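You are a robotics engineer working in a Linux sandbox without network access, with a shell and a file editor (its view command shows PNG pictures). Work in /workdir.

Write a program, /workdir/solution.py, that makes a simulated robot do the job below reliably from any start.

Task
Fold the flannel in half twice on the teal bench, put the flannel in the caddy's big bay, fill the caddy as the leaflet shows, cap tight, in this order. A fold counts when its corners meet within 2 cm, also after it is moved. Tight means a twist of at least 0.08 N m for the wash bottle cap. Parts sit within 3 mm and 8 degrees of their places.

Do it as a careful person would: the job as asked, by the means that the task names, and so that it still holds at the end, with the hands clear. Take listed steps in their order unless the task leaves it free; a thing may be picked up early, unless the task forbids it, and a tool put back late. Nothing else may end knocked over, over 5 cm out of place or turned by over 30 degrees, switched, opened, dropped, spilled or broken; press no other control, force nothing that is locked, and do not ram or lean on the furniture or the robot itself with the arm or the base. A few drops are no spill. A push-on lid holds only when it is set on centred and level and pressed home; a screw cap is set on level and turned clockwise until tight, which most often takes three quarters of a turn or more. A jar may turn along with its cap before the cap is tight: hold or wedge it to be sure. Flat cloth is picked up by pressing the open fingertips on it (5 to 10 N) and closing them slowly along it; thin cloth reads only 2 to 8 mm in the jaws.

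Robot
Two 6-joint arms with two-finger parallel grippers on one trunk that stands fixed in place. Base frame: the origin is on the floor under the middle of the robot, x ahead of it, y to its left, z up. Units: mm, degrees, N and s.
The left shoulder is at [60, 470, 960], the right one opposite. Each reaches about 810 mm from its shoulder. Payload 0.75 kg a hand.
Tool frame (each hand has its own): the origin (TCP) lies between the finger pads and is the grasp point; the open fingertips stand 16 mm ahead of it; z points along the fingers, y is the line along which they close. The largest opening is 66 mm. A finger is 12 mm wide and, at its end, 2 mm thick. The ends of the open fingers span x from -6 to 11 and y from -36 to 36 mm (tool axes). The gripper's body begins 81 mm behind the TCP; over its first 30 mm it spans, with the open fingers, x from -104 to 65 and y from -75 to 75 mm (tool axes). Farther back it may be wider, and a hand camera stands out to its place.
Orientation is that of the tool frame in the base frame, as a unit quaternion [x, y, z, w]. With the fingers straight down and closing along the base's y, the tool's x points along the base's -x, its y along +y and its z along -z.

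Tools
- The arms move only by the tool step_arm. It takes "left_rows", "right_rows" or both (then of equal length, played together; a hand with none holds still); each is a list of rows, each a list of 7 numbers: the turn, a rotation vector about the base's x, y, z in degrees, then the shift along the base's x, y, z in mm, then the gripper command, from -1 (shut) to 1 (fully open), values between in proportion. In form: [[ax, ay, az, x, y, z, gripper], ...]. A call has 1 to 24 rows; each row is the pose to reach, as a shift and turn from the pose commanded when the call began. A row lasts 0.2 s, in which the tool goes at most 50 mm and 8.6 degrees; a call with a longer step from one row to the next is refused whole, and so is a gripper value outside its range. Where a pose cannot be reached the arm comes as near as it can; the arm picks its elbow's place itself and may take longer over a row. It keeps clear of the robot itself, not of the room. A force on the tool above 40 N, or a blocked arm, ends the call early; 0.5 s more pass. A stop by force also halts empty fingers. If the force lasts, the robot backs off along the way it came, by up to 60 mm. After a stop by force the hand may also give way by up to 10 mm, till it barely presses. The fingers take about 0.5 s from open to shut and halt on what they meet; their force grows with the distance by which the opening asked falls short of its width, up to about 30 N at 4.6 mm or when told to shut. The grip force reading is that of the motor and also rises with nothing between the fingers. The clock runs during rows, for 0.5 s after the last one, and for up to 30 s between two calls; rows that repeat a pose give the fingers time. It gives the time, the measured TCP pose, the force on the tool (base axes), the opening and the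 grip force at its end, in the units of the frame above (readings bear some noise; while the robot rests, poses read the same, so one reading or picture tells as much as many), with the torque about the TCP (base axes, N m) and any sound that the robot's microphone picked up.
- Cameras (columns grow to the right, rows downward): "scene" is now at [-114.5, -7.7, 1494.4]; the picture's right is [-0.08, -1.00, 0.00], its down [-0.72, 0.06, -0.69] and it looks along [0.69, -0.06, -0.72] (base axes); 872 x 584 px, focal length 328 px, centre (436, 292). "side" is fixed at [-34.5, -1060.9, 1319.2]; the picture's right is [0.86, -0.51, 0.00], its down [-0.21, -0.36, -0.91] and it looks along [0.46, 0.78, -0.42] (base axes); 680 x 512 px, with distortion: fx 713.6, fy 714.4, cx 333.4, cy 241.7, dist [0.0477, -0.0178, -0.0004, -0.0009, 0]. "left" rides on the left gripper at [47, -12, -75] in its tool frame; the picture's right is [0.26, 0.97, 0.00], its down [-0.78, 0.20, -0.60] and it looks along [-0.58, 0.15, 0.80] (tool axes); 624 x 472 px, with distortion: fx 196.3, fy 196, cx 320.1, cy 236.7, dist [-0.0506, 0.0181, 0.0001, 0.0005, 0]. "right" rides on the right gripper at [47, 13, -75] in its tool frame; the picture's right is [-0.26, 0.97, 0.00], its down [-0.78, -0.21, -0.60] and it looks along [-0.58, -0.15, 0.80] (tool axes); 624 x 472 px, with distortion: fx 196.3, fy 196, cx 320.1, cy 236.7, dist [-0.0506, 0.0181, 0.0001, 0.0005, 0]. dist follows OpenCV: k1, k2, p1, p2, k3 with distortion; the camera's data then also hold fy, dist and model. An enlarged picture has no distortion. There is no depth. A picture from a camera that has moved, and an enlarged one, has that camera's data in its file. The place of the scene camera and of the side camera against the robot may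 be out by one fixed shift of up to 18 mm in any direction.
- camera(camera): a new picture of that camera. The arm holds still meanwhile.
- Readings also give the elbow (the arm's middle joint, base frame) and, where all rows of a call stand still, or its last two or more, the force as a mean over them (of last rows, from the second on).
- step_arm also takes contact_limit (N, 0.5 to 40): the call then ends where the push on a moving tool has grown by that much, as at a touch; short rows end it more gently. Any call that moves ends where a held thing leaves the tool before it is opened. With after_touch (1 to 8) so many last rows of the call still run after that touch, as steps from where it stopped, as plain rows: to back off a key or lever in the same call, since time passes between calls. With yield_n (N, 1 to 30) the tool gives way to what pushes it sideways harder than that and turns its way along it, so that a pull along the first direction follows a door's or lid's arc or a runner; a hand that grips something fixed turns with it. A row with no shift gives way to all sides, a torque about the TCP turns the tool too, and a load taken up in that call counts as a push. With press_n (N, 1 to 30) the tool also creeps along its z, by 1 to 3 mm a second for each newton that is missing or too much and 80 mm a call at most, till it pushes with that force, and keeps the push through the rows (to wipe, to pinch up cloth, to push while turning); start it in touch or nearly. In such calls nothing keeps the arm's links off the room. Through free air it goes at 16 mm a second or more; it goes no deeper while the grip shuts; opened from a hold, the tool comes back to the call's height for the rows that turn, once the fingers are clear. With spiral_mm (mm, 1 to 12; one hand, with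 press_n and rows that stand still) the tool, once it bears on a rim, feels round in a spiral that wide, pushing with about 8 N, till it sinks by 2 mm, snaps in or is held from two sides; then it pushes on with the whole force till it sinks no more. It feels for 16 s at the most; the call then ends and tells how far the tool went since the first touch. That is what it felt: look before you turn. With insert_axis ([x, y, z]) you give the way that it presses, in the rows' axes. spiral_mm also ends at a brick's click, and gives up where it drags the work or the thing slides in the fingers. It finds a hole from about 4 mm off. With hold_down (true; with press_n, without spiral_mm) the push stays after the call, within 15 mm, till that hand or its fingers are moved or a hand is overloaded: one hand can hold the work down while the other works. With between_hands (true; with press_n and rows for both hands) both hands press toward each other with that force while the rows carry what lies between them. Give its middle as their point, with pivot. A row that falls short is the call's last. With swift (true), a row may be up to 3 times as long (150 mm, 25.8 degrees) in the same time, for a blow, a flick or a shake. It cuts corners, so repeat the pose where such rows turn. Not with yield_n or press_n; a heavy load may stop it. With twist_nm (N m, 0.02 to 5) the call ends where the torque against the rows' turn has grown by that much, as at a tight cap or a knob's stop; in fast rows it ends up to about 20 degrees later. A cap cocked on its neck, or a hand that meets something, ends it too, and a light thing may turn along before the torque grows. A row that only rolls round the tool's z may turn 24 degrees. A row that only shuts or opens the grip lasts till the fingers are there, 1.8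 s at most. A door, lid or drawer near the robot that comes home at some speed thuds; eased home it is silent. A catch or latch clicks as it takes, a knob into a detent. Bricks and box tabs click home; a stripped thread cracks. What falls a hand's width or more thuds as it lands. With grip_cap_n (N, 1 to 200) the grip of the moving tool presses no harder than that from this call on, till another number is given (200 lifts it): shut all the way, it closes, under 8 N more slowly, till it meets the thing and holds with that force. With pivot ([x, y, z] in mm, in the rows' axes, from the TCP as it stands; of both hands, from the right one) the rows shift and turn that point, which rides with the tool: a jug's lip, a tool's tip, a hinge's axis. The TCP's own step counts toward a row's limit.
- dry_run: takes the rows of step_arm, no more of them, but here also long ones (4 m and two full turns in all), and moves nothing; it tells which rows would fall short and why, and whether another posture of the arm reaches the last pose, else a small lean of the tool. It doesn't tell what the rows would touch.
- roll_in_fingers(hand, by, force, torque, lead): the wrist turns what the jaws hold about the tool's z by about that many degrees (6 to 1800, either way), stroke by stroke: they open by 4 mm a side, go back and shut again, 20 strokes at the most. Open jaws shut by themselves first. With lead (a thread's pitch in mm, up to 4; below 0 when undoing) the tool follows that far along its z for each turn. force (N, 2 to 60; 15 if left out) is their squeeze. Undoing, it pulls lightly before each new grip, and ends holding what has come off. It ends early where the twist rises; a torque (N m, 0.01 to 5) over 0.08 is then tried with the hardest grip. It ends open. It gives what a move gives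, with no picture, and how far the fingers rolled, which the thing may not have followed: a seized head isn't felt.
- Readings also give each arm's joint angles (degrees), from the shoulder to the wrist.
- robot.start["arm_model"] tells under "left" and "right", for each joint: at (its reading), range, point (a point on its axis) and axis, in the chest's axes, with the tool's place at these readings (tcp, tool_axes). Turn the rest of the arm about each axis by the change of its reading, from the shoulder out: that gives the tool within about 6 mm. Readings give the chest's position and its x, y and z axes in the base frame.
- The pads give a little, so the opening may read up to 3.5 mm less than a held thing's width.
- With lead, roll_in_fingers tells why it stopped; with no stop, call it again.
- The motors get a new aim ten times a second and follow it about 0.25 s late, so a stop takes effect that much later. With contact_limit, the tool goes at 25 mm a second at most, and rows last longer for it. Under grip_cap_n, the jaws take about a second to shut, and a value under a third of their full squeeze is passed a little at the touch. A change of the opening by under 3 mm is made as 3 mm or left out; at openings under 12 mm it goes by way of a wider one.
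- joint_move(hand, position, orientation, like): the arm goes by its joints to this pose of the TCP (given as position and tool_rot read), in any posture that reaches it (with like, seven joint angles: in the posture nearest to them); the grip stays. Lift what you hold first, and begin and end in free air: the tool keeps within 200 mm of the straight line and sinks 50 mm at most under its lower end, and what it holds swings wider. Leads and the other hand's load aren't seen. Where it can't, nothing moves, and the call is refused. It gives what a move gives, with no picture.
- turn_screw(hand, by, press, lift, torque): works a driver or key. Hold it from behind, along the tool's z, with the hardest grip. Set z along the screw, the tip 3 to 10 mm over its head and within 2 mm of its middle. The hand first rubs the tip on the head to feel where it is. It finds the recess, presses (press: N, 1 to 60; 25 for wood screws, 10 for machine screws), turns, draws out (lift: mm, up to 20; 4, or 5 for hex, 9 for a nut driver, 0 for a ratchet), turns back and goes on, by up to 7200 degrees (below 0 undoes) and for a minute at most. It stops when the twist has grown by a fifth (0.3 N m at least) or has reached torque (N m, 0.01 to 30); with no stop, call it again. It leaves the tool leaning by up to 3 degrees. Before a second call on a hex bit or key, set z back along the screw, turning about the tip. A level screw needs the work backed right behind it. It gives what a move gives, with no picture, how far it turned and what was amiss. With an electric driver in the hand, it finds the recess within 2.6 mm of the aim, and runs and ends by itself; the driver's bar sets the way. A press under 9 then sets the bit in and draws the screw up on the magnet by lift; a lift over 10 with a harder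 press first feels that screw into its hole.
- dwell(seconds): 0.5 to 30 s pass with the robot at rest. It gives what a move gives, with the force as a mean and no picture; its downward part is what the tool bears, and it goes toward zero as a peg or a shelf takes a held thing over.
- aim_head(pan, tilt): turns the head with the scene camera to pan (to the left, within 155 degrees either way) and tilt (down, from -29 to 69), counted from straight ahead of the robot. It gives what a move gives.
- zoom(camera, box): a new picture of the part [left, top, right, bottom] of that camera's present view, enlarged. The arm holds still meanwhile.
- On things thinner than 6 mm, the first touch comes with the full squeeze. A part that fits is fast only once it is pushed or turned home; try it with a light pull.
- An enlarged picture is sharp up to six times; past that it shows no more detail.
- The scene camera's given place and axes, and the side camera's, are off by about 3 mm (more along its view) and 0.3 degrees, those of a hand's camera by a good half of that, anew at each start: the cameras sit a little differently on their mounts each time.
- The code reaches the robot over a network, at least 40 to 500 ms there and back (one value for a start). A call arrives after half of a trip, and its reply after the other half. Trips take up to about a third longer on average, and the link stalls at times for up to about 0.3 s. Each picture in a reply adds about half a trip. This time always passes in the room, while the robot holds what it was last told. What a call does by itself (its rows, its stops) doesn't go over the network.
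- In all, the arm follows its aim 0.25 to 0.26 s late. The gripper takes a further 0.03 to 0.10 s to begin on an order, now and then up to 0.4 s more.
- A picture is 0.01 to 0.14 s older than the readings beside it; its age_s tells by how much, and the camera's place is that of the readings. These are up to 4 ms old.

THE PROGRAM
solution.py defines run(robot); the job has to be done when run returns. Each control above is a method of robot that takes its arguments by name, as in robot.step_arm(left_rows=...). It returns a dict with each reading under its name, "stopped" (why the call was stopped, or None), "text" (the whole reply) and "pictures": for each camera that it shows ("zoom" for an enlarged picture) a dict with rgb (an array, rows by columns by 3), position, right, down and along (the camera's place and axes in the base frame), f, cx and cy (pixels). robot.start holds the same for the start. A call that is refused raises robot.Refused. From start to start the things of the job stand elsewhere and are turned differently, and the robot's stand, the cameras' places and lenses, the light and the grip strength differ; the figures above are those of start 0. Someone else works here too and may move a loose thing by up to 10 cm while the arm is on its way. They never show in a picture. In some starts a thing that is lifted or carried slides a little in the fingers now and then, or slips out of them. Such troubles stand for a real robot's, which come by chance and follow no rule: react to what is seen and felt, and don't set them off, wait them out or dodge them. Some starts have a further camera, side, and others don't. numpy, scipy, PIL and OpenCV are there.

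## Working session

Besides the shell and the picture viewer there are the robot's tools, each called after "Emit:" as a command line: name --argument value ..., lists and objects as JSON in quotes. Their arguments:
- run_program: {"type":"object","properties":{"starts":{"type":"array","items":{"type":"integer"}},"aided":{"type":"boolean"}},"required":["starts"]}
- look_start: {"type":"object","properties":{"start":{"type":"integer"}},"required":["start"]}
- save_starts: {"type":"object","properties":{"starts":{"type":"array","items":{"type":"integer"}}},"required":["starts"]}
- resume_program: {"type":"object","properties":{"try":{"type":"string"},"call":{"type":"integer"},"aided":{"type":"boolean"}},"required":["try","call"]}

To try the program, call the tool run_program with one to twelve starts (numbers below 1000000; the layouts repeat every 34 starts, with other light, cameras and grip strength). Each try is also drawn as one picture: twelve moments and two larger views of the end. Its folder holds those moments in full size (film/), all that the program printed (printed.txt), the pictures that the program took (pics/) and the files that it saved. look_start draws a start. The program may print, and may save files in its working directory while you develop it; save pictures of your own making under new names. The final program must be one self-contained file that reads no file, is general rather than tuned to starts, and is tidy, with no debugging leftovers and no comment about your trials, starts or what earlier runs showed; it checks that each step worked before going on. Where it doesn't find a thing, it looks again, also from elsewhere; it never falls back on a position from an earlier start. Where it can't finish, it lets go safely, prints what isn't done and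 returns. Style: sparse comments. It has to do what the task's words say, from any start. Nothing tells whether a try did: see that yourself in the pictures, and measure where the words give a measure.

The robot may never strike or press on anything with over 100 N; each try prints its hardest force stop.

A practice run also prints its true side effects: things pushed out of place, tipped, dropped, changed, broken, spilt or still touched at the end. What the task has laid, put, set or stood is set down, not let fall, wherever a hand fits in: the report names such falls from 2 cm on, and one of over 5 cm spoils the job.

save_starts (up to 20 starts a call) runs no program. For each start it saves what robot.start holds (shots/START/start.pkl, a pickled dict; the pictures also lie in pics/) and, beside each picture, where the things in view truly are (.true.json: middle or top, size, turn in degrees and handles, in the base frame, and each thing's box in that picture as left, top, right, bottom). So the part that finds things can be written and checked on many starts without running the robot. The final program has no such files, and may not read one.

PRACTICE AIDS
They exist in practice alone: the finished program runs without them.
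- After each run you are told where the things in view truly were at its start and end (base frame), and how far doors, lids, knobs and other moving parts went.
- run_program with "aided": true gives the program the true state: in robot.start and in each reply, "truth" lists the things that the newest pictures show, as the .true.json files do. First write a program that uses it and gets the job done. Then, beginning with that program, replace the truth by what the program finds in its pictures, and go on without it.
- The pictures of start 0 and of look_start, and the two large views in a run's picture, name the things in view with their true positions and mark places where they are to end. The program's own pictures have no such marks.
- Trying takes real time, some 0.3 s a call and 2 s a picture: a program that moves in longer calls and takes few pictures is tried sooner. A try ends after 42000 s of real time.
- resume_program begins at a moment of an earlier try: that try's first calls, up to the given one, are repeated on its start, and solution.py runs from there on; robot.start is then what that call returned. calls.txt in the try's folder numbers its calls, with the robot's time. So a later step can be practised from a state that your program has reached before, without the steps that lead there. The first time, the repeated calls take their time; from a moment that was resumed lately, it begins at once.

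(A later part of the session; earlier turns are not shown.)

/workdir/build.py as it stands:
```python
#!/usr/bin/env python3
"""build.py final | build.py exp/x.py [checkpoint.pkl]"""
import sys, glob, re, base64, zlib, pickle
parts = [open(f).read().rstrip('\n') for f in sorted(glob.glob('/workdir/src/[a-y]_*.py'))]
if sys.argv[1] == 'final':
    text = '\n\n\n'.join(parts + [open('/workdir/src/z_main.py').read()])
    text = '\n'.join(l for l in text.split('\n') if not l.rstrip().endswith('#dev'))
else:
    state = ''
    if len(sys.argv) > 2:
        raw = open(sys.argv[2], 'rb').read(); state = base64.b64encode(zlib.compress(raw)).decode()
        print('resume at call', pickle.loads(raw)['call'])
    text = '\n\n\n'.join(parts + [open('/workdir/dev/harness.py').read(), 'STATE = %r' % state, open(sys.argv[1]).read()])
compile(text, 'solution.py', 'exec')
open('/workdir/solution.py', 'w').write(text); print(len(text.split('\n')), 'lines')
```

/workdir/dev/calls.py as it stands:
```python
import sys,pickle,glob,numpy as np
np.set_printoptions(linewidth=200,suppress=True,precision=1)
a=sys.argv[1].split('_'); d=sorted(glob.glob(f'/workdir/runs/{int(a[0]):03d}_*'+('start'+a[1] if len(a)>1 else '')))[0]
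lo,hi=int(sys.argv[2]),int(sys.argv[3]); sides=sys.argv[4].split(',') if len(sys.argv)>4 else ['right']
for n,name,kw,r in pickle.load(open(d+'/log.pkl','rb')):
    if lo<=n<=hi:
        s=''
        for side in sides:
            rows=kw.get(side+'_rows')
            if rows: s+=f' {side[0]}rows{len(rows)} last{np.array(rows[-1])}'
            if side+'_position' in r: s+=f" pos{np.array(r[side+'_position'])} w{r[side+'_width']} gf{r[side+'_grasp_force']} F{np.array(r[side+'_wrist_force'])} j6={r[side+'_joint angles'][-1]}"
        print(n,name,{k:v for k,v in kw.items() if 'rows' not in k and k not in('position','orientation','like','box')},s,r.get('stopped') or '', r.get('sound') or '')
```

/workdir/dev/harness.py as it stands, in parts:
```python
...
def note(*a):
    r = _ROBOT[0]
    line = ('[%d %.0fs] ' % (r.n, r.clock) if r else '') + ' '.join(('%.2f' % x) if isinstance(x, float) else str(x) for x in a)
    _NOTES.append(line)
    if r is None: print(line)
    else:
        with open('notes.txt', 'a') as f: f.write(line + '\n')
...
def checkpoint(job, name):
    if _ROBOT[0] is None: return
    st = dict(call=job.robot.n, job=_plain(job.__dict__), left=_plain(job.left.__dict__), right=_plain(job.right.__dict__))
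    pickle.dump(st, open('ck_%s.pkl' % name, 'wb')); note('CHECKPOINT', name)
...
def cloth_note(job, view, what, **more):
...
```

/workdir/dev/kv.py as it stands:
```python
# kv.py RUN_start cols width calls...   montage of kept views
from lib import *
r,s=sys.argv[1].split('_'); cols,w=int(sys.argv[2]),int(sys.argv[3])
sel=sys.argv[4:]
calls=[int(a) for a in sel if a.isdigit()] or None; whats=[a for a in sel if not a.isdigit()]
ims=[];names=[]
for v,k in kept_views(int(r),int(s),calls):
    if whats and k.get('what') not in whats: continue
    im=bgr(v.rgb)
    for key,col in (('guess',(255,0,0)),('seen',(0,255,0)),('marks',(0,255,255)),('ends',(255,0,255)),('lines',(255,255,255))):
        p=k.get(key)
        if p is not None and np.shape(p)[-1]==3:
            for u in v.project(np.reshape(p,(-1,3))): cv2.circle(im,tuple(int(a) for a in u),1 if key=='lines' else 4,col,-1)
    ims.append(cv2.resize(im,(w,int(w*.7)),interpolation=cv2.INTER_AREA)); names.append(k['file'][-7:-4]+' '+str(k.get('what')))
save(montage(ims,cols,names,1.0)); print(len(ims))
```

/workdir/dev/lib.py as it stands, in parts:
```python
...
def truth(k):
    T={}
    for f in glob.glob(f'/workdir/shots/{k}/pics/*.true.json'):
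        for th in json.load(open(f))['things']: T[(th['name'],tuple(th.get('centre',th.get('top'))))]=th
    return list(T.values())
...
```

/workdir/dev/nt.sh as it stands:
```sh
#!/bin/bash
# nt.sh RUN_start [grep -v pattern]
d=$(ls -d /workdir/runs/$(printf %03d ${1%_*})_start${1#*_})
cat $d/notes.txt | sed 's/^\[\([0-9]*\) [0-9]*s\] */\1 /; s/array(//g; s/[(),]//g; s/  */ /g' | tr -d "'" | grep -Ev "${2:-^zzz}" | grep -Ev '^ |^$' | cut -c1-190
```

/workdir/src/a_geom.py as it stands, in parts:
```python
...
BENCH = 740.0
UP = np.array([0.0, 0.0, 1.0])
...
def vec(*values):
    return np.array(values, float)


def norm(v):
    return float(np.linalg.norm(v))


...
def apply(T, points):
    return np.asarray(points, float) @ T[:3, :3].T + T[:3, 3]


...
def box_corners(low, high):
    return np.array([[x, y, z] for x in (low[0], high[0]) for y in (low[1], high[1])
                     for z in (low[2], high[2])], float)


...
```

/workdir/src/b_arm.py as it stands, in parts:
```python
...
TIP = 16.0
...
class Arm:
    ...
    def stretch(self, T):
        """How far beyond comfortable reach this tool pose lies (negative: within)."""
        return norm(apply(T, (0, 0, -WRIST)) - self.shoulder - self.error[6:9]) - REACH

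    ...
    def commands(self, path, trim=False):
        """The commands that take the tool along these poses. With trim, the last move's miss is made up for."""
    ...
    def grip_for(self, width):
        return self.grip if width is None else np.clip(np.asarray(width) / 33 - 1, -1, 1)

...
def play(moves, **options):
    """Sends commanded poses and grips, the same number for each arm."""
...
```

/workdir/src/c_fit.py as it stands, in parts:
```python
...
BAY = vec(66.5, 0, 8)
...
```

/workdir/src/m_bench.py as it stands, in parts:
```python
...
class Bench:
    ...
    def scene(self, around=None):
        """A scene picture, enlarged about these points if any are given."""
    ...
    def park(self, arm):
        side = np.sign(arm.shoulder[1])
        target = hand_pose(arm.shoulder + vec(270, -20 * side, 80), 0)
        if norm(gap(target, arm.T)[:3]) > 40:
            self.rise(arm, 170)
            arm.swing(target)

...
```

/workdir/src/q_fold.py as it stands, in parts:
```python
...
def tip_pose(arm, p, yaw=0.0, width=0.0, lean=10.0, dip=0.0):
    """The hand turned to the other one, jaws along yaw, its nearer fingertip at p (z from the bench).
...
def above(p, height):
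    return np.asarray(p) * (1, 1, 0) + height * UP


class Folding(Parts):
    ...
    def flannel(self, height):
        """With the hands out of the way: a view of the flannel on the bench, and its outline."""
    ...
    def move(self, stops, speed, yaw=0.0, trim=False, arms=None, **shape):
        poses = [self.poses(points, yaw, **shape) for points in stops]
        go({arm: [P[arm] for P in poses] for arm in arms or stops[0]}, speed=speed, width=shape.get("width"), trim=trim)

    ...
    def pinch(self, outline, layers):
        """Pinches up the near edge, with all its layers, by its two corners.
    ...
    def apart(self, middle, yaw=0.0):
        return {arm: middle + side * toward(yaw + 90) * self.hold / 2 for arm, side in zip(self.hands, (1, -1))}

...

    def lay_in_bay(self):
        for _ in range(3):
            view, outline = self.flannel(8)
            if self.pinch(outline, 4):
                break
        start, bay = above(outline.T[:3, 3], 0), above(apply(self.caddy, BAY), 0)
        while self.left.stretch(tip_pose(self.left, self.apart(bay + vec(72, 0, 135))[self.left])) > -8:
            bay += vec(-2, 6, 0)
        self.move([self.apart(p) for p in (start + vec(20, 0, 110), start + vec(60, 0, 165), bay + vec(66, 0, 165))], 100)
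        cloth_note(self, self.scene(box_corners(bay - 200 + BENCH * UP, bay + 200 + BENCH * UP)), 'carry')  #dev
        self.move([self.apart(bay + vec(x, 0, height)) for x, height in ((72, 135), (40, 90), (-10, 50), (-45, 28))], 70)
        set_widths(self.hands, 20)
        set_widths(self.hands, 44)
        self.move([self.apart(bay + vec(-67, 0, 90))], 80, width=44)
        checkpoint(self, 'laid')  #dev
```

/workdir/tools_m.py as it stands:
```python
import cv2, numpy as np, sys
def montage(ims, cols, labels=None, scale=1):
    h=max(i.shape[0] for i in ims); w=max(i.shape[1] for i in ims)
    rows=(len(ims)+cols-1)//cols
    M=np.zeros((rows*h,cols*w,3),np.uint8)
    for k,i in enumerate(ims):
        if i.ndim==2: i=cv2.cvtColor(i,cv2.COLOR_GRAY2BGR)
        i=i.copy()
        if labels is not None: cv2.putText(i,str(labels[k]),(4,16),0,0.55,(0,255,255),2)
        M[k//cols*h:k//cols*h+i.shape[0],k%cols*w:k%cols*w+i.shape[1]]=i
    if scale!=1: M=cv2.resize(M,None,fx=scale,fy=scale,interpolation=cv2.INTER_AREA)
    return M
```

```bash
cd /workdir && cat src/p_parts.py
```

```text
# ---------------------------------------------------------------- the parts

PAD = vec(3.5, 0, 11)
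# The ways to hold each kind: height of the pads, width, whether it is round there, squeeze, and a cost.
HOLDS = {
    "weight": [(29, 28, True, 30, 0)],
    "adapter": [(9.5, 38, True, 20, 0)],
    "stylus brush": [(27.5, 24.6, True, 15, 0)],
    "velvet brush": [(22, 34, False, 20, 0)],
    "bottle": [(48, 36, False, 15, 0), (72, 16, True, 20, 35)],
    "cap": [(9.5, 27, True, 12, 0)],
}
# The leaflet's steps: part, its place and turn in the caddy, and the height of what it has to pass over.
SEATS = [("weight", SHORT_PEG, 0, 30.5), ("adapter", TALL_PEG, 0, 42.5), ("adapter", TALL_PEG + 18 * UP, 0, 42.5),
         ("stylus brush", SOCKET, 0, 28), ("velvet brush", LONG_FRAME, 90, RIM), ("bottle", SQUARE_FRAME, 0, 28)]
CAP_ON, CAP_TRAVEL = 73.0, 6.0


class Part:
    def __init__(self, name):
        self.name, self.T, self.seat, self.fallen = name, None, None, False

    @property
    def kind(self):
        return KINDS[self.name]


class Parts(Bench):
    """Finds the loose parts and moves them with the right hand."""

    def __init__(self, robot):
        super().__init__(robot)
        self.parts = [Part(name) for name in KINDS for _ in range(2 if name == "adapter" else 1)]

    def known(self, but=None):
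        for part in self.parts:
            if part.seat is not None:
                part.T = self.caddy @ part.seat
        return [part for part in self.parts if part.T is not None and part is not but]

    def solids(self, but=None):
        room = [Solid(flat_pose(self.right.error[6] - 115, 0), 300, 700, -100, 95), self.leaflet]
        return room + caddy_solids(self.caddy) + [s for part in self.known(but) for s in part_solids(part.kind, part.T)]

    # Finding

    def take_stock(self, view, low, high):
        """Brings the places of the loose parts up to date from a view of the bench within these bounds."""
        view = copy.copy(view)
        view.hide(apply(self.caddy, box_corners((-165, -103, 0), (165, 103, RIM))), 1)
        for part in self.known():
            if part.seat is not None:
                view.hide(apply(part.T, part.kind.points), 2)
        for name, kind in KINDS.items():
            loose = [part for part in self.parts if part.name == name and part.seat is None]
            hits = spot_parts(view, kind, low, high) if loose else []
            if kind.turn < 180 and any(part.fallen for part in loose):
                hits += spot_parts(view, kind, low, high, lying=True, most=3)
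            for score, fit in sorted(hits, key=lambda hit: -hit[0] - 1.5 * hit[1].share):
                if loose and view.sees(view.project(apply(fit.T, kind.middle)), 0):
                    note('  stock', name, score, fit.share, fit.count, fit.T[:3, 3], fit.T[:3, 2])  #dev
                    part = min(loose, key=lambda part: 25 if part.T is None else norm((part.T - fit.T)[:2, 3]))
                    loose.remove(part)
                    part.T = shifted(fit.T, UP * (BENCH - apply(fit.T, kind.points)[:, 2].min()))
                    view.hide(apply(fit.T, kind.points), 2)

    def outlooks(self, near=None):
        """Views of the bench, with their bounds: from the hand about a place, from the head, then from all over."""
        arm = self.right
        low, high = self.area + vec(-220, -520, 0), self.area + vec(330, -40, 0)
        spots = [low + (high - low) * vec(a, b, 0) for a, b in ((0.6, 0.75), (0.25, 0.75), (0.25, 0.3), (0.7, 0.3))]
        for spot in ([] if near is None else [near]) + [None] + spots + [self.caddy[:3, 3]]:
            if spot is None:
                self.park(arm)
                yield self.scene(box_corners(low, high + 40 * UP)), low, high
                continue
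            way, far = arm.bearing(spot), norm((spot - arm.shoulder)[:2])
            p = arm.shoulder + toward(way) * np.clip(far + 55, 260, 570)
            self.travel(hand_pose(vec(*p[:2], BENCH + 160), way, np.clip((far - 480) / 6, 0, 40)), width=OPEN)
            yield arm.look(np.r_[ring(150, 0), ring(110, 70)] + vec(*spot[:2], BENCH)), spot - 150, spot + 150

    def search(self, wanted, near=None):
        """Looks about until these parts are found. Returns whether they are."""
        for view, low, high in self.outlooks(near):
            keep_view(view, what='search', low=low, high=high)  #dev
            self.take_stock(view, low, high)
            if all(part.T is not None for part in wanted):
                return True
        return False

    def closely(self, part, doubt, view=None):
        """The pose of a part that is about where it is thought to be, as the hand sees it; else None."""
        view = view or self.right.look(widened(apply(part.T, part.kind.box), 18 + doubt))
        for other in self.known(part):
            if norm(apply(other.T, other.kind.middle) - view.eye) < norm(apply(part.T, part.kind.middle) - view.eye):
                view.hide(apply(other.T, other.kind.points))
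        fit, score, guess = max(((*locate(view, part.kind, T, standing_doubt(part.kind, T, doubt, 2, 1.5 * doubt)), T)
                                 for T in part.kind.either_way(part.T)), key=lambda hit: hit[0].share)
        note('  closely', part.name, score, fit.share, fit.count, gap(fit.T, part.T) / vec(1, 1, 1, DEG, DEG, DEG))  #dev
        keep_view(view, what='closely', name=part.name, T=fit.T, guess=part.T)  #dev
        return as_level_as(fit.T, guess) if fit.share > 0.5 and score > np.interp(fit.share, (0.6, 0.8), (0.35, 0.1)) else None

    def in_hand(self, part, view, held):
        """The pose of the held part in the tool frame, or None if it is not seen there."""
        guess = view.tool @ held
        axes = lever(guess[:3, 3] - apply(view.tool, PAD)) @ np.kron(np.eye(2), view.tool[:3, :3])
        for doubt in ((1, 0.4, 1.5, 0.8, 1.2, 0.8), (4, 0.6, 4, 2, 8, 3)):
            fit, score = locate(view, part.kind, guess, axes @ np.diag(doubt * vec(1, 1, 1, DEG, DEG, DEG)))
            note('  in hand', part.name, score, fit.share, fit.count, gap(inv(view.tool) @ fit.T, held) / vec(1, 1, 1, DEG, DEG, DEG))  #dev
            keep_view(view, what='held', name=part.name, T=fit.T, guess=guess)  #dev
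            if fit.share > 0.58 and fit.count > 30:
                return inv(view.tool) @ fit.T
        return None

    def caddy_in(self, view):
        """The caddy's pose as this view from the hand shows it."""
        for part in self.known():
            view.hide(apply(part.T, part.kind.points), 4)
        view.hide(apply(self.caddy, box_corners((-22, -93, 10), (155, 93, 24))))
        sigma = vec(2, 2, 2, 0.3 * DEG, 0.3 * DEG, 0.5 * DEG)
        fit = fit_caddy(view, self.caddy, np.diag(sigma ** 2))
        note('  caddy', fit.share, fit.count, gap(fit.T, self.caddy) / vec(1, 1, 1, DEG, DEG, DEG))  #dev
        if fit.share < 0.55 or fit.count < 60:
            return None
        self.caddy = flat_pose(*fit.T[:2, 3], heading(fit.T[:3, 0]))
        return fit.T

    # Planning

    def awkwardness(self, T):
        """A cost of this pose for the right arm; infinite if it is out of its range."""
        arm = self.right
        roll = abs(wrap(facing_of(T) - arm.bearing(T[:3, 3])))
        stretch, bend = arm.stretch(T), arm.bend(T)
        if stretch > -3 or roll > 125 or bend > 115:
            return np.inf
        return roll / 15 + max(0, stretch + 25) / 4 + max(0, 22 - bend)

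    def grasps(self, part):
        """Ways to take a part, cheapest first: cost, tool pose in the part's frame, hold."""
        ways = []
        for hold in HOLDS[part.name]:
            height, _, is_round, _, cost = hold
            if lies(part.T):
                foot = heading(-part.T[:3, 2])
                poses = [(lean / 10, inv(part.T) @ hand_pose(apply(part.T, UP * (height + 1.5)), foot + turn, lean, foot))
                         for turn in (0, 180) for lean in (45, 38, 52, 0)]
            else:
                poses = [(abs(lean) / 2 + 2 * abs(side) + 40 * bool(side),
                          hand_pose((0, 0, height + abs(lean) / 20), facing, lean) @ pose(R=rot((side * DEG, 0, 0))))
                         for facing in range(0, 360, 15 if is_round else part.kind.turn)
                         for lean in (0, 8, 16, 23, 30, 36, 42, 48, -8, -16)
                         for side in ((0,) if is_round else (0, -10, 10, -20, 20, -30, 30))]
            ways += [(cost + more + self.awkwardness(part.T @ G @ pose(-PAD)), G @ pose(-PAD), hold) for more, G in poses]
        ways = [way for way in ways if way[0] < np.inf]
        solids = self.solids(part)
        for hold in HOLDS[part.name]:
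            chosen = [k for k, way in enumerate(ways) if way[2] is hold]
            if chosen:
                poses = [part.T @ ways[k][1] @ pose((0, 0, -back)) for k in chosen for back in (0, 25)]
                room = clearance(poses, hand_points(min(hold[1] + 18, OPEN)), solids).reshape(-1, 2).min(1)
                for k, free in zip(chosen, room):
                    ways[k] = (ways[k][0] + crowding(free), *ways[k][1:])
        return sorted((way for way in ways if way[0] < np.inf), key=lambda way: way[0])

    def placings(self, part, held, width, target):
        """The cheapest way to have the held part at this pose, or at one that looks the same: cost and pose."""
        turns = [target @ flat_pose(0, 0, yaw, 0) for yaw in range(0, 360, part.kind.turn or 15)]
        poses = [T @ inv(held) for T in turns]
        costs = [self.awkwardness(T) + self.awkwardness(shifted(T, 40 * UP)) if T[2, 2] < -0.55 else np.inf for T in poses]
        room = clearance(poses, hand_points(width + 10), self.solids(part))
        return min(((cost / 2 + crowding(free), T) for cost, free, T in zip(costs, room, turns)), key=lambda way: way[0])

    def travel(self, T, load=None, arm=None, **options):
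        """Takes a hand up, over everything and down to T. load: points of what it holds, in its frame."""
        arm = arm or self.right
        arm.sync()
        points = hand_points(arm.width) if load is None else np.r_[hand_points(arm.width), load]
        solids = self.solids() + [Solid(flat_pose(0, 0), 2000, 2000, -100, 20 if load is not None else 85)]
        for height in range(0, 260, 10):
            ends = [arm.raised(end, height) for end in (arm.aim, T)]
            way = arm.arc(*ends, 25)
            if clearance(way, points, solids).min() >= 14:
                break
        arm.go(ends[0], *arm.arc(*ends)[1:], T, **options)

    # Handling

    def pick(self, part, target, near=None):
        """Takes a part so that it can be brought to the target. Returns its pose in the hand, and the hold."""
        arm = self.right
        for _ in range(6):
            if part.T is None and not self.search([part], near):
                raise Trouble(f"the {part.name} was not found")
            ways = self.grasps(part)
            if not ways:
                raise Trouble(f"there is no way to take the {part.name}")
            cost, G, hold = min(((cost + min(self.placings(part, inv(G), hold[1], target)[0], 100), G, hold)
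                                 for cost, G, hold in ways[:25]), key=lambda way: way[0])
            note('pick', part.name, cost, 'tilt', 180 - tilt_of(G), 'facing', facing_of(part.T @ G), hold)  #dev
            opening, near = min(hold[1] + 18, OPEN), apply(part.T, part.kind.middle)
            above = max(part.kind.height - hold[0], 15 * lies(part.T)) + 14
            self.travel(part.T @ G @ pose((0, 0, -above - 30)), width=opening)
            planned, part.T = part.T, self.closely(part, 6)
            if part.T is None or norm(gap(part.T, planned) * vec(1, 1, 0, 0, 0, 40)) > 15:
                continue
            arm.go(part.T @ G @ pose((0, 0, -above)), speed=80, trim=True)
            planned, part.T = part.T, self.closely(part, 2)
            if part.T is None or norm(gap(part.T, planned)[3:]) > 0.5:
                continue
            arm.go(part.T @ G, speed=50, trim=True)
            arm.settle(part.T @ G, PAD, within=1.2, depth=1.5, turn=2.0, tries=4)
            held = inv(arm.T) @ part.T
            arm.set_width(hold[1] + 5)
            arm.set_width(0, grip_cap_n=hold[3])
            note('  gripped', arm.width, float(arm.value('grasp_force')), gap(held, inv(G))[:3])  #dev
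            if abs(arm.width - hold[1] + 1) < 4:
                return shifted(held, vec(0, -apply(held, UP * hold[0])[1], 0)), hold
            self.let_go(part, hold)
        raise Trouble(f"the {part.name} could not be picked up")

    def let_go(self, part, hold):
        arm = self.right
        arm.set_width(min(hold[1] + 9, OPEN), 2)
        arm.go(arm.aim @ pose((0, 0, -(part.kind.height - hold[0] + 25))), speed=60)

    def held_now(self, part, held, around):
        """Looks at the held part and at these points. Returns the view, and the part's pose in the hand."""
        arm = self.right
        view = arm.look(np.r_[apply(arm.T @ held, widened(part.kind.box, 8)), around])
        seen = self.in_hand(part, view, held)
        if seen is None and arm.width < 10:
            raise Stopped("the fingers hold nothing")
        held = held if seen is None else seen
        view.hide(apply(view.tool @ held, part.kind.points), 5)
        return view, held

    def insert(self, part, held, hold, seat, top):
        """Brings the held part over its seat, lowers it and lets go once it has gone in; else sets it down."""
        arm = self.right
        cost, target = self.placings(part, held, hold[1], self.caddy @ seat)
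        if cost == np.inf or not hold[2] and abs(held[1, 2]) > 0.1:
            return self.set_down(part, held, hold)
        seat = inv(self.caddy) @ target
        over = top - seat[2, 3]
        self.travel(shifted(target, UP * (over + 12)) @ inv(held), apply(held, part.kind.points[::7]), speed=130)
        for _ in range(5):
            view, held = self.held_now(part, held, apply(target, ring(80, 0)))
            caddy = self.caddy_in(view)
            if caddy is None:
                caddy = self.regain_caddy(part, held)
                self.travel(shifted(caddy @ seat, UP * (over + 12)) @ inv(held), apply(held, part.kind.points[::7]))
            target = caddy @ seat
            foot, ready = held[:3, 3], shifted(target, UP * (over + 3)) @ inv(held)
            arm.go(ready, speed=40, trim=True)
            arm.settle(ready, foot, within=1.0, depth=1.5, turn=1.2)
            if norm((apply(arm.T, foot) - target[:3, 3])[:2]) > 4:
                continue
            arm.go(shifted(target, UP * max(over - 8, -1)) @ inv(held), speed=25, trim=True)
            note('  entered', apply(arm.T, foot) - target[:3, 3], over, arm.value('wrist_force'))  #dev
            if apply(arm.T, foot)[2] - target[2, 3] < over - 4:
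                arm.go(shifted(target, -2 * UP) @ inv(held), speed=35)
                note('  down', apply(arm.T, foot) - target[:3, 3], arm.value('wrist_force'))  #dev
                if np.abs(apply(arm.T, foot) - target[:3, 3]).max() < 4:
                    part.seat = seat
                    return self.let_go(part, hold)
            arm.go(shifted(target, UP * (over + 7)) @ inv(held), speed=40)
        self.set_down(part, held, hold)

    def regain_caddy(self, part, held):
        """With a part in the hand: finds the caddy again in a wide view, or else with the scene camera."""
        view = self.right.look()
        view.hide(apply(view.tool @ held, part.kind.points), 5)
        caddy = self.caddy_in(view)
        if caddy is None:
            self.find_caddy()
        return self.caddy if caddy is None else caddy

    def set_down(self, part, held, hold):
        """Puts the held part on a free place of the bench where it is easy to take up again."""
        arm, kind, solids = self.right, part.kind, self.solids(part)
        spots = self.area + lattice((-120, -350, 0), (160, -170, 0), 20)
        room = np.min([solid.distance(spots + 10 * UP) for solid in solids], 0)
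        spot = spots[np.argmax(np.minimum(room, 90) - abs(np.linalg.norm((spots - arm.shoulder)[:, :2], axis=1) - 400) / 8)]
        rest = np.eye(4)
        if lies(arm.T @ held):
            up = (arm.T @ held)[2, :3]
            rest = kind.on_side @ pose(R=rot(UP * (180 - heading(up)) * DEG))
        turns = [flat_pose(*spot[:2], arm.bearing(spot) + yaw) @ rest for yaw in range(-180, 180, 15)]
        room = clearance([T @ inv(held) for T in turns], hand_points(hold[1] + 10), solids)
        target = turns[np.argmin([self.awkwardness(T @ inv(held)) + min(crowding(free), 500)
                                  + 15 * T[:3, 2] @ toward(arm.bearing(spot)) for T, free in zip(turns, room)])]
        note('set down', part.name, spot)  #dev
        self.travel(shifted(target, 20 * UP) @ inv(held), apply(held, kind.points[::7]), speed=130)
        held = self.held_now(part, held, ring(50, 0) + spot)[1]
        arm.go(shifted(target, 6 * UP) @ inv(held), speed=40, trim=True)
        arm.go(shifted(target, -2 * UP) @ inv(held), speed=25, trim=True)
        part.T, part.fallen = target, True
        self.let_go(part, hold)

    def seated(self, part):
        """How far over its seat the part is seen to stand; None if it is not seen there."""
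        self.known()
        view = self.right.look(np.r_[apply(part.T, part.kind.box), apply(self.caddy @ part.seat, ring(80, 0))])
        caddy = self.caddy_in(copy.copy(view))
        part.T = (self.caddy if caddy is None else caddy) @ part.seat
        planned, seen = part.T, self.closely(part, 2, view)
        if seen is None or norm((seen - planned)[:2, 3]) > 3:
            return None
        return seen[2, 3] - planned[2, 3]

    def put(self, name, seat, top):
        """Puts a part of this kind in a seat of the caddy, and sees that it is there."""
        arm, near = self.right, None
        part = min((part for part in self.parts if part.name == name and part.seat is None), key=lambda part: part.T is None)
        for _ in range(8):
            try:
                held, hold = self.pick(part, self.caddy @ seat, near)
                part.T = None
                arm.go(arm.raised(arm.aim, arm.aim[2, 3] - BENCH + 15), speed=50)
                self.insert(part, held, hold, seat, top)
            except Stopped as stop:
                note('STOPPED', name, stop)  #dev
                near, part.T, part.seat, part.fallen = apply(arm.T, PAD), None, None, True
                arm.set_width(min(HOLDS[name][0][1] + 12, OPEN))
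                arm.go(arm.aim @ pose((0, 0, -45)), speed=60)
                continue
            if part.seat is not None:
                rise = self.seated(part)
                note('SEATED', name, rise)  #dev
                if rise is not None and -6 < rise < 3.5:
                    return part
                part.seat = None
        raise Trouble(f"the {name} could not be put in its place")

    # The cap

    def about(self, cap, roll):
        middle = apply(cap.T, 8 * UP)
        return hand_pose(middle, self.right.bearing(middle) + roll) @ pose((-1.5, 0, -PAD[2]))

    def twist(self, cap, by, step):
        """Grips the cap from above and turns it clockwise. Returns whether it resisted."""
        arm, resisted = self.right, False
        turns = np.arange(by / 2, -by / 2 - 0.1, -step)
        arm.go(*(self.about(cap, turn) for turn in np.linspace(arm.roll, turns[0], 4)[1:]), width=42, speed=120)
        arm.settle(self.about(cap, turns[0]), PAD, within=1.0, depth=1.5, turn=1.2)
        arm.set_width(32)
        arm.set_width(0, grip_cap_n=17)
        try:
            if abs(arm.width - 25.5) < 3:
                arm.follow([self.about(cap, turn) for turn in turns[1:]], twist_nm=0.12)
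        except Stopped as stop:
            resisted = "torque" in str(stop)
        note('  twist', by, resisted, turns[0] - arm.roll, arm.width, arm.value('wrist_torque'), arm.value('wrist_force'))  #dev
        arm.set_width(42)
        arm.sync()
        return resisted

    def unhooked(self, cap):
        """How high the cap stands. One that is caught on a fingertip comes free as the loose jaws roll round it."""
        arm, low = self.right, cap.T
        for roll in (40, 60, 80, None):
            rise = self.seated(cap)
            if rise is not None or roll is None:
                return rise
            cap.T = low
            arm.set_width(31)
            arm.go(self.about(cap, arm.roll + roll * np.sign(0.5 - arm.roll)), speed=60)
            arm.set_width(42, 2)

    def screw_down(self, cap):
        """Turns the cap until it is down on the bottle and twice in a row resists the twist."""
        arm = self.right
        self.known()
        arm.go(hand_pose(apply(cap.T, 45 * UP), arm.facing), width=42, speed=80)
        rise, stops = self.seated(cap), 0
        for _ in range(14):
            if rise is None or stops == 2:
                break
            cap.T = shifted(cap.T, rise * UP)
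            stops = stops + 1 if self.twist(cap, *((45, 2.5) if stops else (230, 4.8))) else 0
            rise = self.unhooked(cap)
            note('CAP', rise, stops, [(t['yaw'], t['foot_top_z'][0], t['centre']) for n in ('wash bottle cap', 'record wash bottle') for t in true_thing(self.robot, n)])  #dev
        arm.go(shifted(arm.aim, 40 * UP), speed=60)
        return stops == 2 and rise is not None and rise < -CAP_TRAVEL / 2

    def fill(self):
        self.search(self.parts)
        for name, at, yaw, top in SEATS:
            bottle = self.put(name, pose(at) @ flat_pose(0, 0, yaw, 0), top)
            checkpoint(self, 'part%d' % sum(p.seat is not None for p in self.parts))  #dev
        cap = self.put("cap", bottle.seat @ pose((0, 0, CAP_ON)), FLOOR + bottle.kind.height)
        checkpoint(self, 'capon')  #dev
        if not self.screw_down(cap):
            raise Trouble("the cap is not screwed tight")


def crowding(free):
    return np.inf if free < 2.5 else max(0, 12 - free) ** 2 / 3
```

```bash
cd /workdir/dev && cat > fl2.py <<'E'
from lib import *
for k in range(34):
    T=truth(k); c=[t for t in T if t['name']=='record care caddy'][0]; b=[t for t in T if t['name']=='record wash bottle'][0]
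    C=np.array(c['centre'][:2]); R=np.array([60,-470]);L=np.array([60,470])
    near=sorted((round(float(C[1]-t['centre'][1]-103)),t['name'][-8:],round(float(t['centre'][0]-C[0]))) for t in T if 'centre' in t and t['name'] not in('flannel','record care caddy'))[:3]
    print(k,C.round().astype(int),'L@%s'%[int(norm(C+(x,62)-L)) for x in (140,100,60,10)],'R %d'%norm(C+(140,-62)-R),near)
E
python3 fl2.py; grep -n "BAY\|^RIM\|^FLOOR" ../src/c_fit.py | head
```

```text
0 [435 -70] L@[702, 673, 646, 613] R 616 [(72, 'ttle cap', -144), (74, ' adapter', 217), (99, 'd weight', 7)]
1 [435 -20] L@[669, 639, 610, 575] R 644 [(38, 'ttle cap', -76), (62, 'sh stand', 110), (105, 'd weight', -71)]
2 [ 435 -120] L@[737, 710, 684, 653] R 590 [(31, 'ttle cap', -18), (57, 'us brush', 31), (62, 'sh stand', 110)]
3 [485 -70] L@[740, 710, 680, 646] R 658 [(46, 'ttle cap', -91), (62, 'sh stand', 110), (72, ' adapter', 16)]
4 [485 -70] L@[740, 710, 680, 646] R 658 [(58, ' adapter', -161), (62, 'sh stand', 110), (93, 'h bottle', -45)]
5 [ 535 -170] L@[843, 815, 787, 754] R 659 [(86, 'ttle cap', 6), (106, 'h bottle', 239), (117, ' adapter', 170)]
6 [485 -70] L@[740, 710, 680, 646] R 658 [(32, 'us brush', 172), (53, ' adapter', 34), (62, 'sh stand', 110)]
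7 [385 -70] L@[666, 639, 613, 583] R 574 [(42, 'ttle cap', 285), (50, 'h bottle', -2), (62, 'sh stand', 110)]
8 [ 485 -170] L@[808, 780, 754, 723] R 613 [(62, 'sh stand', 110), (72, 'us brush', 17), (77, ' adapter', 187)]
9 [ 435 -120] L@[737, 710, 684, 653] R 590 [(45, 'ttle cap', -190), (50, 'h bottle', 40), (62, 'sh stand', 110)]
10 [ 435 -120] L@[737, 710, 684, 653] R 590 [(-31, 'us brush', 202), (53, 'h bottle', 10), (62, 'sh stand', 110)]
11 [485 -70] L@[740, 710, 680, 646] R 658 [(62, 'sh stand', 110), (69, 'rd brush', -178), (83, 'd weight', 43)]
12 [435 -20] L@[669, 639, 610, 575] R 644 [(62, 'sh stand', 110), (64, 'us brush', -180), (66, ' adapter', 173)]
13 [385 -70] L@[666, 639, 613, 583] R 574 [(-186, 'leaflet', 298), (62, 'sh stand', 110), (83, ' adapter', 261)]
14 [ 435 -170] L@[774, 748, 723, 694] R 567 [(62, 'sh stand', 110), (65, ' adapter', -151), (70, 'us brush', 309)]
15 [435 -20] L@[669, 639, 610, 575] R 644 [(-157, 'leaflet', 326), (62, 'sh stand', 110), (76, 'rd brush', -160)]
16 [ 485 -170] L@[808, 780, 754, 723] R 613 [(38, ' adapter', 242), (62, 'sh stand', 110), (73, 'rd brush', -43)]
17 [ 435 -120] L@[737, 710, 684, 653] R 590 [(27, 'ttle cap', 230), (55, 'h bottle', -83), (62, 'sh stand', 110)]
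18 [ 435 -120] L@[737, 710, 684, 653] R 590 [(44, 'ttle cap', 224), (57, 'd weight', -41), (62, 'sh stand', 110)]
19 [ 435 -120] L@[737, 710, 684, 653] R 590 [(-233, 'leaflet', 310), (56, 'rd brush', -36), (62, 'sh stand', 110)]
20 [485 -70] L@[740, 710, 680, 646] R 658 [(53, 'd weight', -73), (62, 'sh stand', 110), (68, ' adapter', 37)]
21 [435 -20] L@[669, 639, 610, 575] R 644 [(57, 'us brush', 164), (62, 'sh stand', 110), (76, ' adapter', 259)]
22 [435 -20] L@[669, 639, 610, 575] R 644 [(41, 'rd brush', 0), (62, 'sh stand', 110), (81, 'd weight', 185)]
23 [ 435 -120] L@[737, 710, 684, 653] R 590 [(40, 'ttle cap', -60), (62, 'h bottle', -145), (62, 'sh stand', 110)]
24 [385 -70] L@[666, 639, 613, 583] R 574 [(-249, 'leaflet', 331), (53, 'h bottle', 184), (62, 'sh stand', 110)]
25 [ 485 -170] L@[808, 780, 754, 723] R 613 [(58, 'd weight', -108), (59, 'ttle cap', -21), (78, 'rd brush', -193)]
26 [435 -20] L@[669, 639, 610, 575] R 644 [(78, 'd weight', 26), (88, 'us brush', -101), (120, 'rd brush', -172)]
27 [ 485 -120] L@[773, 744, 716, 684] R 634 [(48, 'rd brush', -101), (62, 'sh stand', 110), (92, 'd weight', 44)]
28 [ 485 -170] L@[808, 780, 754, 723] R 613 [(41, 'h bottle', -195), (43, 'us brush', 11), (62, 'sh stand', 110)]
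29 [485 -70] L@[740, 710, 680, 646] R 658 [(62, 'sh stand', 110), (71, ' adapter', 42), (77, 'd weight', -148)]
30 [ 435 -120] L@[737, 710, 684, 653] R 590 [(-261, 'leaflet', 314), (41, 'ttle cap', -63), (55, ' adapter', 182)]
31 [ 435 -120] L@[737, 710, 684, 653] R 590 [(62, 'sh stand', 110), (65, 'ttle cap', 44), (78, 'd weight', -116)]
32 [ 435 -120] L@[737, 710, 684, 653] R 590 [(42, ' adapter', 49), (66, 'd weight', 175), (88, 'rd brush', -76)]
33 [435 -20] L@[669, 639, 610, 575] R 644 [(54, 'rd brush', 213), (62, 'sh stand', 110), (85, 'h bottle', -123)]
99:FLOOR, RIM = 13.0, 22.0
100:BAY = vec(66.5, 0, 8)
```

```bash
cd /workdir
python3 - <<'E'
import re
s=open('/workdir/src/q_fold.py').read()
i=s.index("    def lay_in_bay(self):")
s=s[:i]+'''    def lay_in_bay(self):
        for _ in range(3):
            view, outline = self.flannel(8)
            if self.pinch(outline, 4):
                break
        start, bay = above(outline.T[:3, 3], 0), above(apply(self.caddy, BAY), 0)
        while self.left.stretch(tip_pose(self.left, self.apart(bay + vec(66, 0, 140))[self.left])) > -8:
            bay += vec(-1, 5, 0)
        note('bay offset', bay - apply(self.caddy, BAY), self.hold)  #dev
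        def show(what):  #dev
            cloth_note(self, self.scene(box_corners(bay - 170 + BENCH * UP, bay + 170 + BENCH * UP)), what); note('   hands', [(apply(a.T, (4, 0, TIP)) - BENCH * UP, a.width) for a in self.hands])  #dev
        self.move([self.apart(p) for p in (start + vec(10, 0, 105), start + vec(60, 0, 170))], 100)
        self.move([self.apart(bay + vec(66, 0, 170))], 100, share=10)
        show('carry')  #dev
        checkpoint(self, 'carry')  #dev
        for stops in (((66, 145), (45, 122)), ((0, 82),), ((-35, 45), (-50, 24))):
            self.move([self.apart(bay + vec(x, 0, height)) for x, height in stops], 70, share=10)
            show('lay')  #dev
        checkpoint(self, 'low')  #dev
        widths = vec(12, 22, 34, 50)
        poses = [self.poses(self.apart(bay + vec(-46 - width, 0, 28)), share=10, width=width) for width in widths]
        play({arm: (arm.commands([P[arm] for P in poses]), arm.grip_for(widths)) for arm in self.hands})
        self.move([self.apart(bay + vec(-96, 0, 90))], 80, share=10, width=50)
        show('up')  #dev
        checkpoint(self, 'laid')  #dev
'''
open('/workdir/src/q_fold.py','w').write(s)
E
cat > exp/f5.py <<'E'
def experiment(job):
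    job.lay_in_bay()
    for arm in job.hands: job.park(arm)
    cloth_note(job, job.scene(apply(job.caddy, box_corners((-60, -130, 0), (190, 160, 30)))), 'end')
E
./build.py exp/f5.py runs/047_start14/ck_fold2.pkl
```

```text
resume at call 119
2039 lines
```

Emit:
resume_program --try "047_start14" --call 119 --aided true

```text
start 14: the program ran to its end; ended at 322 s after 32 calls; force stops 0; side effects: none; picture: runs/048_start14/film.png
truly, at the start (base frame, mm): flannel middle [460.0, 183.0, 741.0], its own corners [[253.0, 264.0, 741.0], [375.0, -12.0, 741.0], [655.0, 105.0, 744.0], [534.0, 381.0, 743.0]], 100% lying open; teal bench top [570.0, -20.0, 740.0], turned -90.0 degrees; caddy's big bay top [501.0, -170.0, 748.0], turned -90.0 degrees; velvet record brush middle [311.0, -475.0, 758.0], turned -177.0 degrees; record wash bottle middle [419.0, -541.0, 780.0], turned 42.0 degrees; record weight middle [484.0, -365.0, 758.0], turned -95.0 degrees; spindle adapter middle [546.0, -468.0, 749.0], turned 155.0 degrees; spindle adapter middle [284.0, -338.0, 749.0], turned -162.0 degrees; stylus brush middle [744.0, -343.0, 760.0], turned -31.0 degrees; wash bottle cap middle [661.0, -367.0, 749.0], turned 115.0 degrees; record care caddy middle [435.0, -170.0, 761.0], turned -90.0 degrees; brush stand middle [545.0, -335.0, 749.0], turned -180.0 degrees
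truly, at the end (base frame, mm): flannel middle [487.0, -151.0, 759.0], its own corners [[570.0, -193.0, 749.0], [581.0, -148.0, 756.0], [560.0, -208.0, 756.0], [556.0, -209.0, 749.0]], 26% lying open; teal bench top [570.0, -20.0, 740.0], turned -90.0 degrees; caddy's big bay top [501.0, -170.0, 748.0], turned -90.0 degrees; velvet record brush middle [311.0, -475.0, 758.0], turned -177.0 degrees; record wash bottle middle [419.0, -541.0, 780.0], turned 42.0 degrees; record weight middle [484.0, -365.0, 758.0], turned -95.0 degrees; spindle adapter middle [546.0, -468.0, 749.0], turned 155.0 degrees; spindle adapter middle [284.0, -338.0, 749.0], turned -162.0 degrees; stylus brush middle [744.0, -343.0, 760.0], turned -31.0 degrees; wash bottle cap middle [661.0, -367.0, 749.0], turned 115.0 degrees; brush stand middle [545.0, -335.0, 749.0], turned -180.0 degrees; record care caddy middle [435.0, -170.0, 761.0], turned -90.0 degrees
```

```bash
cd /workdir && dev/nt.sh 48_14 'tips|CHECK'; cd dev; python3 kv.py 48_14 4 400 flannel carry lay up end
```

```text
124 outline [[323.0 118.0] [300.0 -33.0] [443.0 -37.0] [460.0 110.0]] [151.78 156.21] -5.14
124 TRUE flannel [[442 -38 4] [449 -26 10] [442 -37 13] [441 -38 2]] top 35.00 AB 2 DC 13 max 16
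127 corner left [318.07 119.12] [-4.53 0.65]
128 corner right [299.9 -37.15] [ 0.29 -4.62]
130 press [left -0.2 push 7.0 f 7.7 [-4.7 8.1] right -2.0 push 7.0 f 6.0 [-1.9 -4.3]]
131 shut 7.80 8.20
133 corner left [347.27 118.03] [29.2 -1.1]
134 corner right None
134 pinched 6.80 7.10 []
134 bay offset [ 0. 0. -748.] 129.34
137 TRUE carry [[580 -193 24] [586 -142 30] [596 -206 63] [571 -216 34]] top 198.00 AB 27 DC 73 max 76
137 hands [[ 557.86 -103.37 170.29] 2.0 [ 561.27 -233.97 169.98] 7.1]
139 TRUE lay [[565 -191 9] [575 -154 9] [564 -196 15] [552 -207 9]] top 162.00 AB 21 DC 44 max 58
139 hands [[ 538.54 -105.09 132.67] 2.0 [ 541.02 -232.82 122.97] 7.1]
141 TRUE lay [[565 -191 9] [575 -148 19] [555 -206 17] [552 -208 9]] top 118.00 AB 21 DC 61 max 65
141 hands [[ 494.86 -103.4 84.94] 2.0 [ 496.08 -233. 83.22] 7.1]
143 TRUE lay [[564 -192 9] [576 -147 15] [554 -207 17] [550 -208 9]] top 69.00 AB 21 DC 64 max 67
143 hands [[ 446.32 -104.99 33.47] 2.0 [ 445.58 -232.69 24.73] 7.1]
146 TRUE up [[564 -192 9] [575 -147 16] [554 -207 16] [550 -208 9]] top 63.00 AB 21 DC 64 max 66
146 hands [[ 424.04 -102.65 94.01] 50.3 [ 425.54 -234.62 90.48] 50.0]
151 TRUE end [[564 -192 9] [575 -147 16] [554 -207 16] [550 -208 9]] top 63.00 AB 21 DC 64 max 66
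151 END wall 194.57 cpu 1.74
7
```

View /workdir/tmp/a.png

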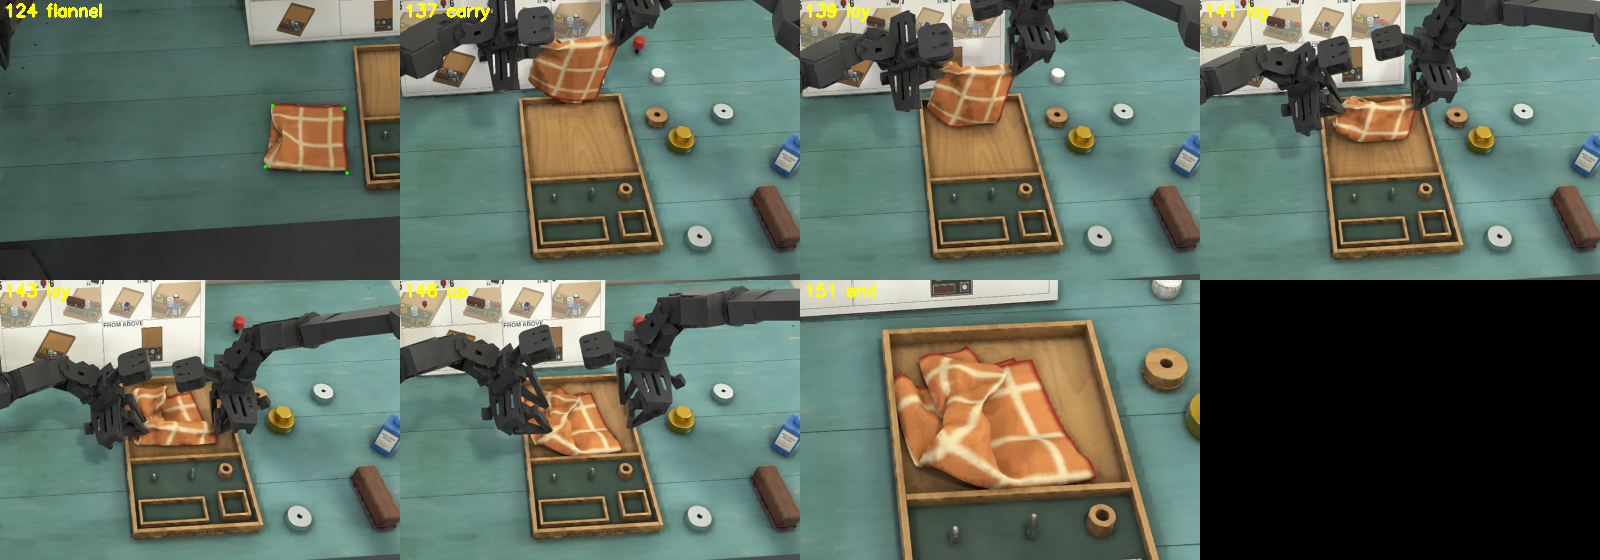

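```bash
cd /workdir && python3 dev/calls.py 48_14 129 137 left,right; cd dev; python3 kv.py 48_14 4 400 corner; ls ../runs/048_start14/film | head -20
```

```text
129 step_arm {}  lrows3 last[ -0.   -0.2   0.3  -3.    0.8 -28.1   0.4] pos[346.2 107.  776.4] w46.6 gf0.1 F[ 2.  -1.6  2.7] j6=-120.1 rrows3 last[  0.1   0.2  -0.4   5.2  -6.4 -28.5   0.4] pos[322.6 -28.3 771.5] w44.5 gf0.0 F[0.1 1.9 2. ] j6=-40.9  
130 step_arm {}  lrows2 last[  0.1  -0.4  -0.2   2.4  -1.4 -12.1   0.4] pos[343.5 108.8 764. ] w46.9 gf0.5 F[-4.7  8.1 10.4] j6=-122.4 rrows2 last[ -0.6   0.4   0.5  -4.8  -0.3 -15.5   0.4] pos[320.5 -31.9 757.2] w44.5 gf0.0 F[-1.9 -4.3  8. ] j6=-41.5  
131 step_arm {}  lrows4 last[ 0.  0.  0.  0.  0.  0. -1.] pos[343.6 106.  763.8] w7.8 gf16.9 F[-4.1  3.2  4.3] j6=-123.1 rrows4 last[ 0.  0.  0.  0.  0.  0. -1.] pos[313.7 -29.2 756.1] w8.2 gf18.8 F[-4.  -3.8 10.6] j6=-42.2  
132 step_arm {}  lrows6 last[-1.3  3.2  0.5 15.5 -1.9 49.4 -1. ] pos[352.6 106.9 798.8] w6.8 gf13.6 F[-1.5  0.9 -4.8] j6=-105.6 rrows6 last[ 2.4  2.4 -0.5 18.4  5.4 55.8 -1. ] pos[331.3 -29.1 793.5] w7.1 gf16.5 F[-0.6  0.1 -3.4] j6=-45.6  
133 zoom {'camera': 'left'}   
134 zoom {'camera': 'right'}   
135 step_arm {}  lrows13 last[  0.7   1.3   4.3  91.1   9.2 126.4  -1. ] pos[447.4 111.7 931.6] w7.1 gf13.2 F[-7.5  4.4 -0.8] j6=-76.4 rrows13 last[ -2.1   0.6   3.6 112.4  -7.7 122.   -1. ] pos[447.5 -29.6 925.9] w7.1 gf16.5 F[-7.8 -7.7 -1.2] j6=-51.8  
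136 step_arm {}  lrows15 last[  -8.8  -39.7   -2.6  106.5 -206.     1.    -1. ] pos[559.3 -90.6 924.3] w2.0 gf28.8 F[-10.3  11.1  -1. ] j6=-70.8 rrows15 last[ -10.6    0.4   -0.1  119.9 -207.    -1.1   -1. ] pos[ 567.5 -234.6  925.7] w7.1 gf16.6 F[-6.2 -2.3 -0.1] j6=-71.1  
137 zoom {'camera': 'scene'}   
4
00_172s.png
01_181s.png
02_194s.png
03_205s.png
04_216s.png
05_228s.png
06_255s.png
07_273s.png
08_288s.png
09_305s.png
10_321s.png
11_322s.png
```

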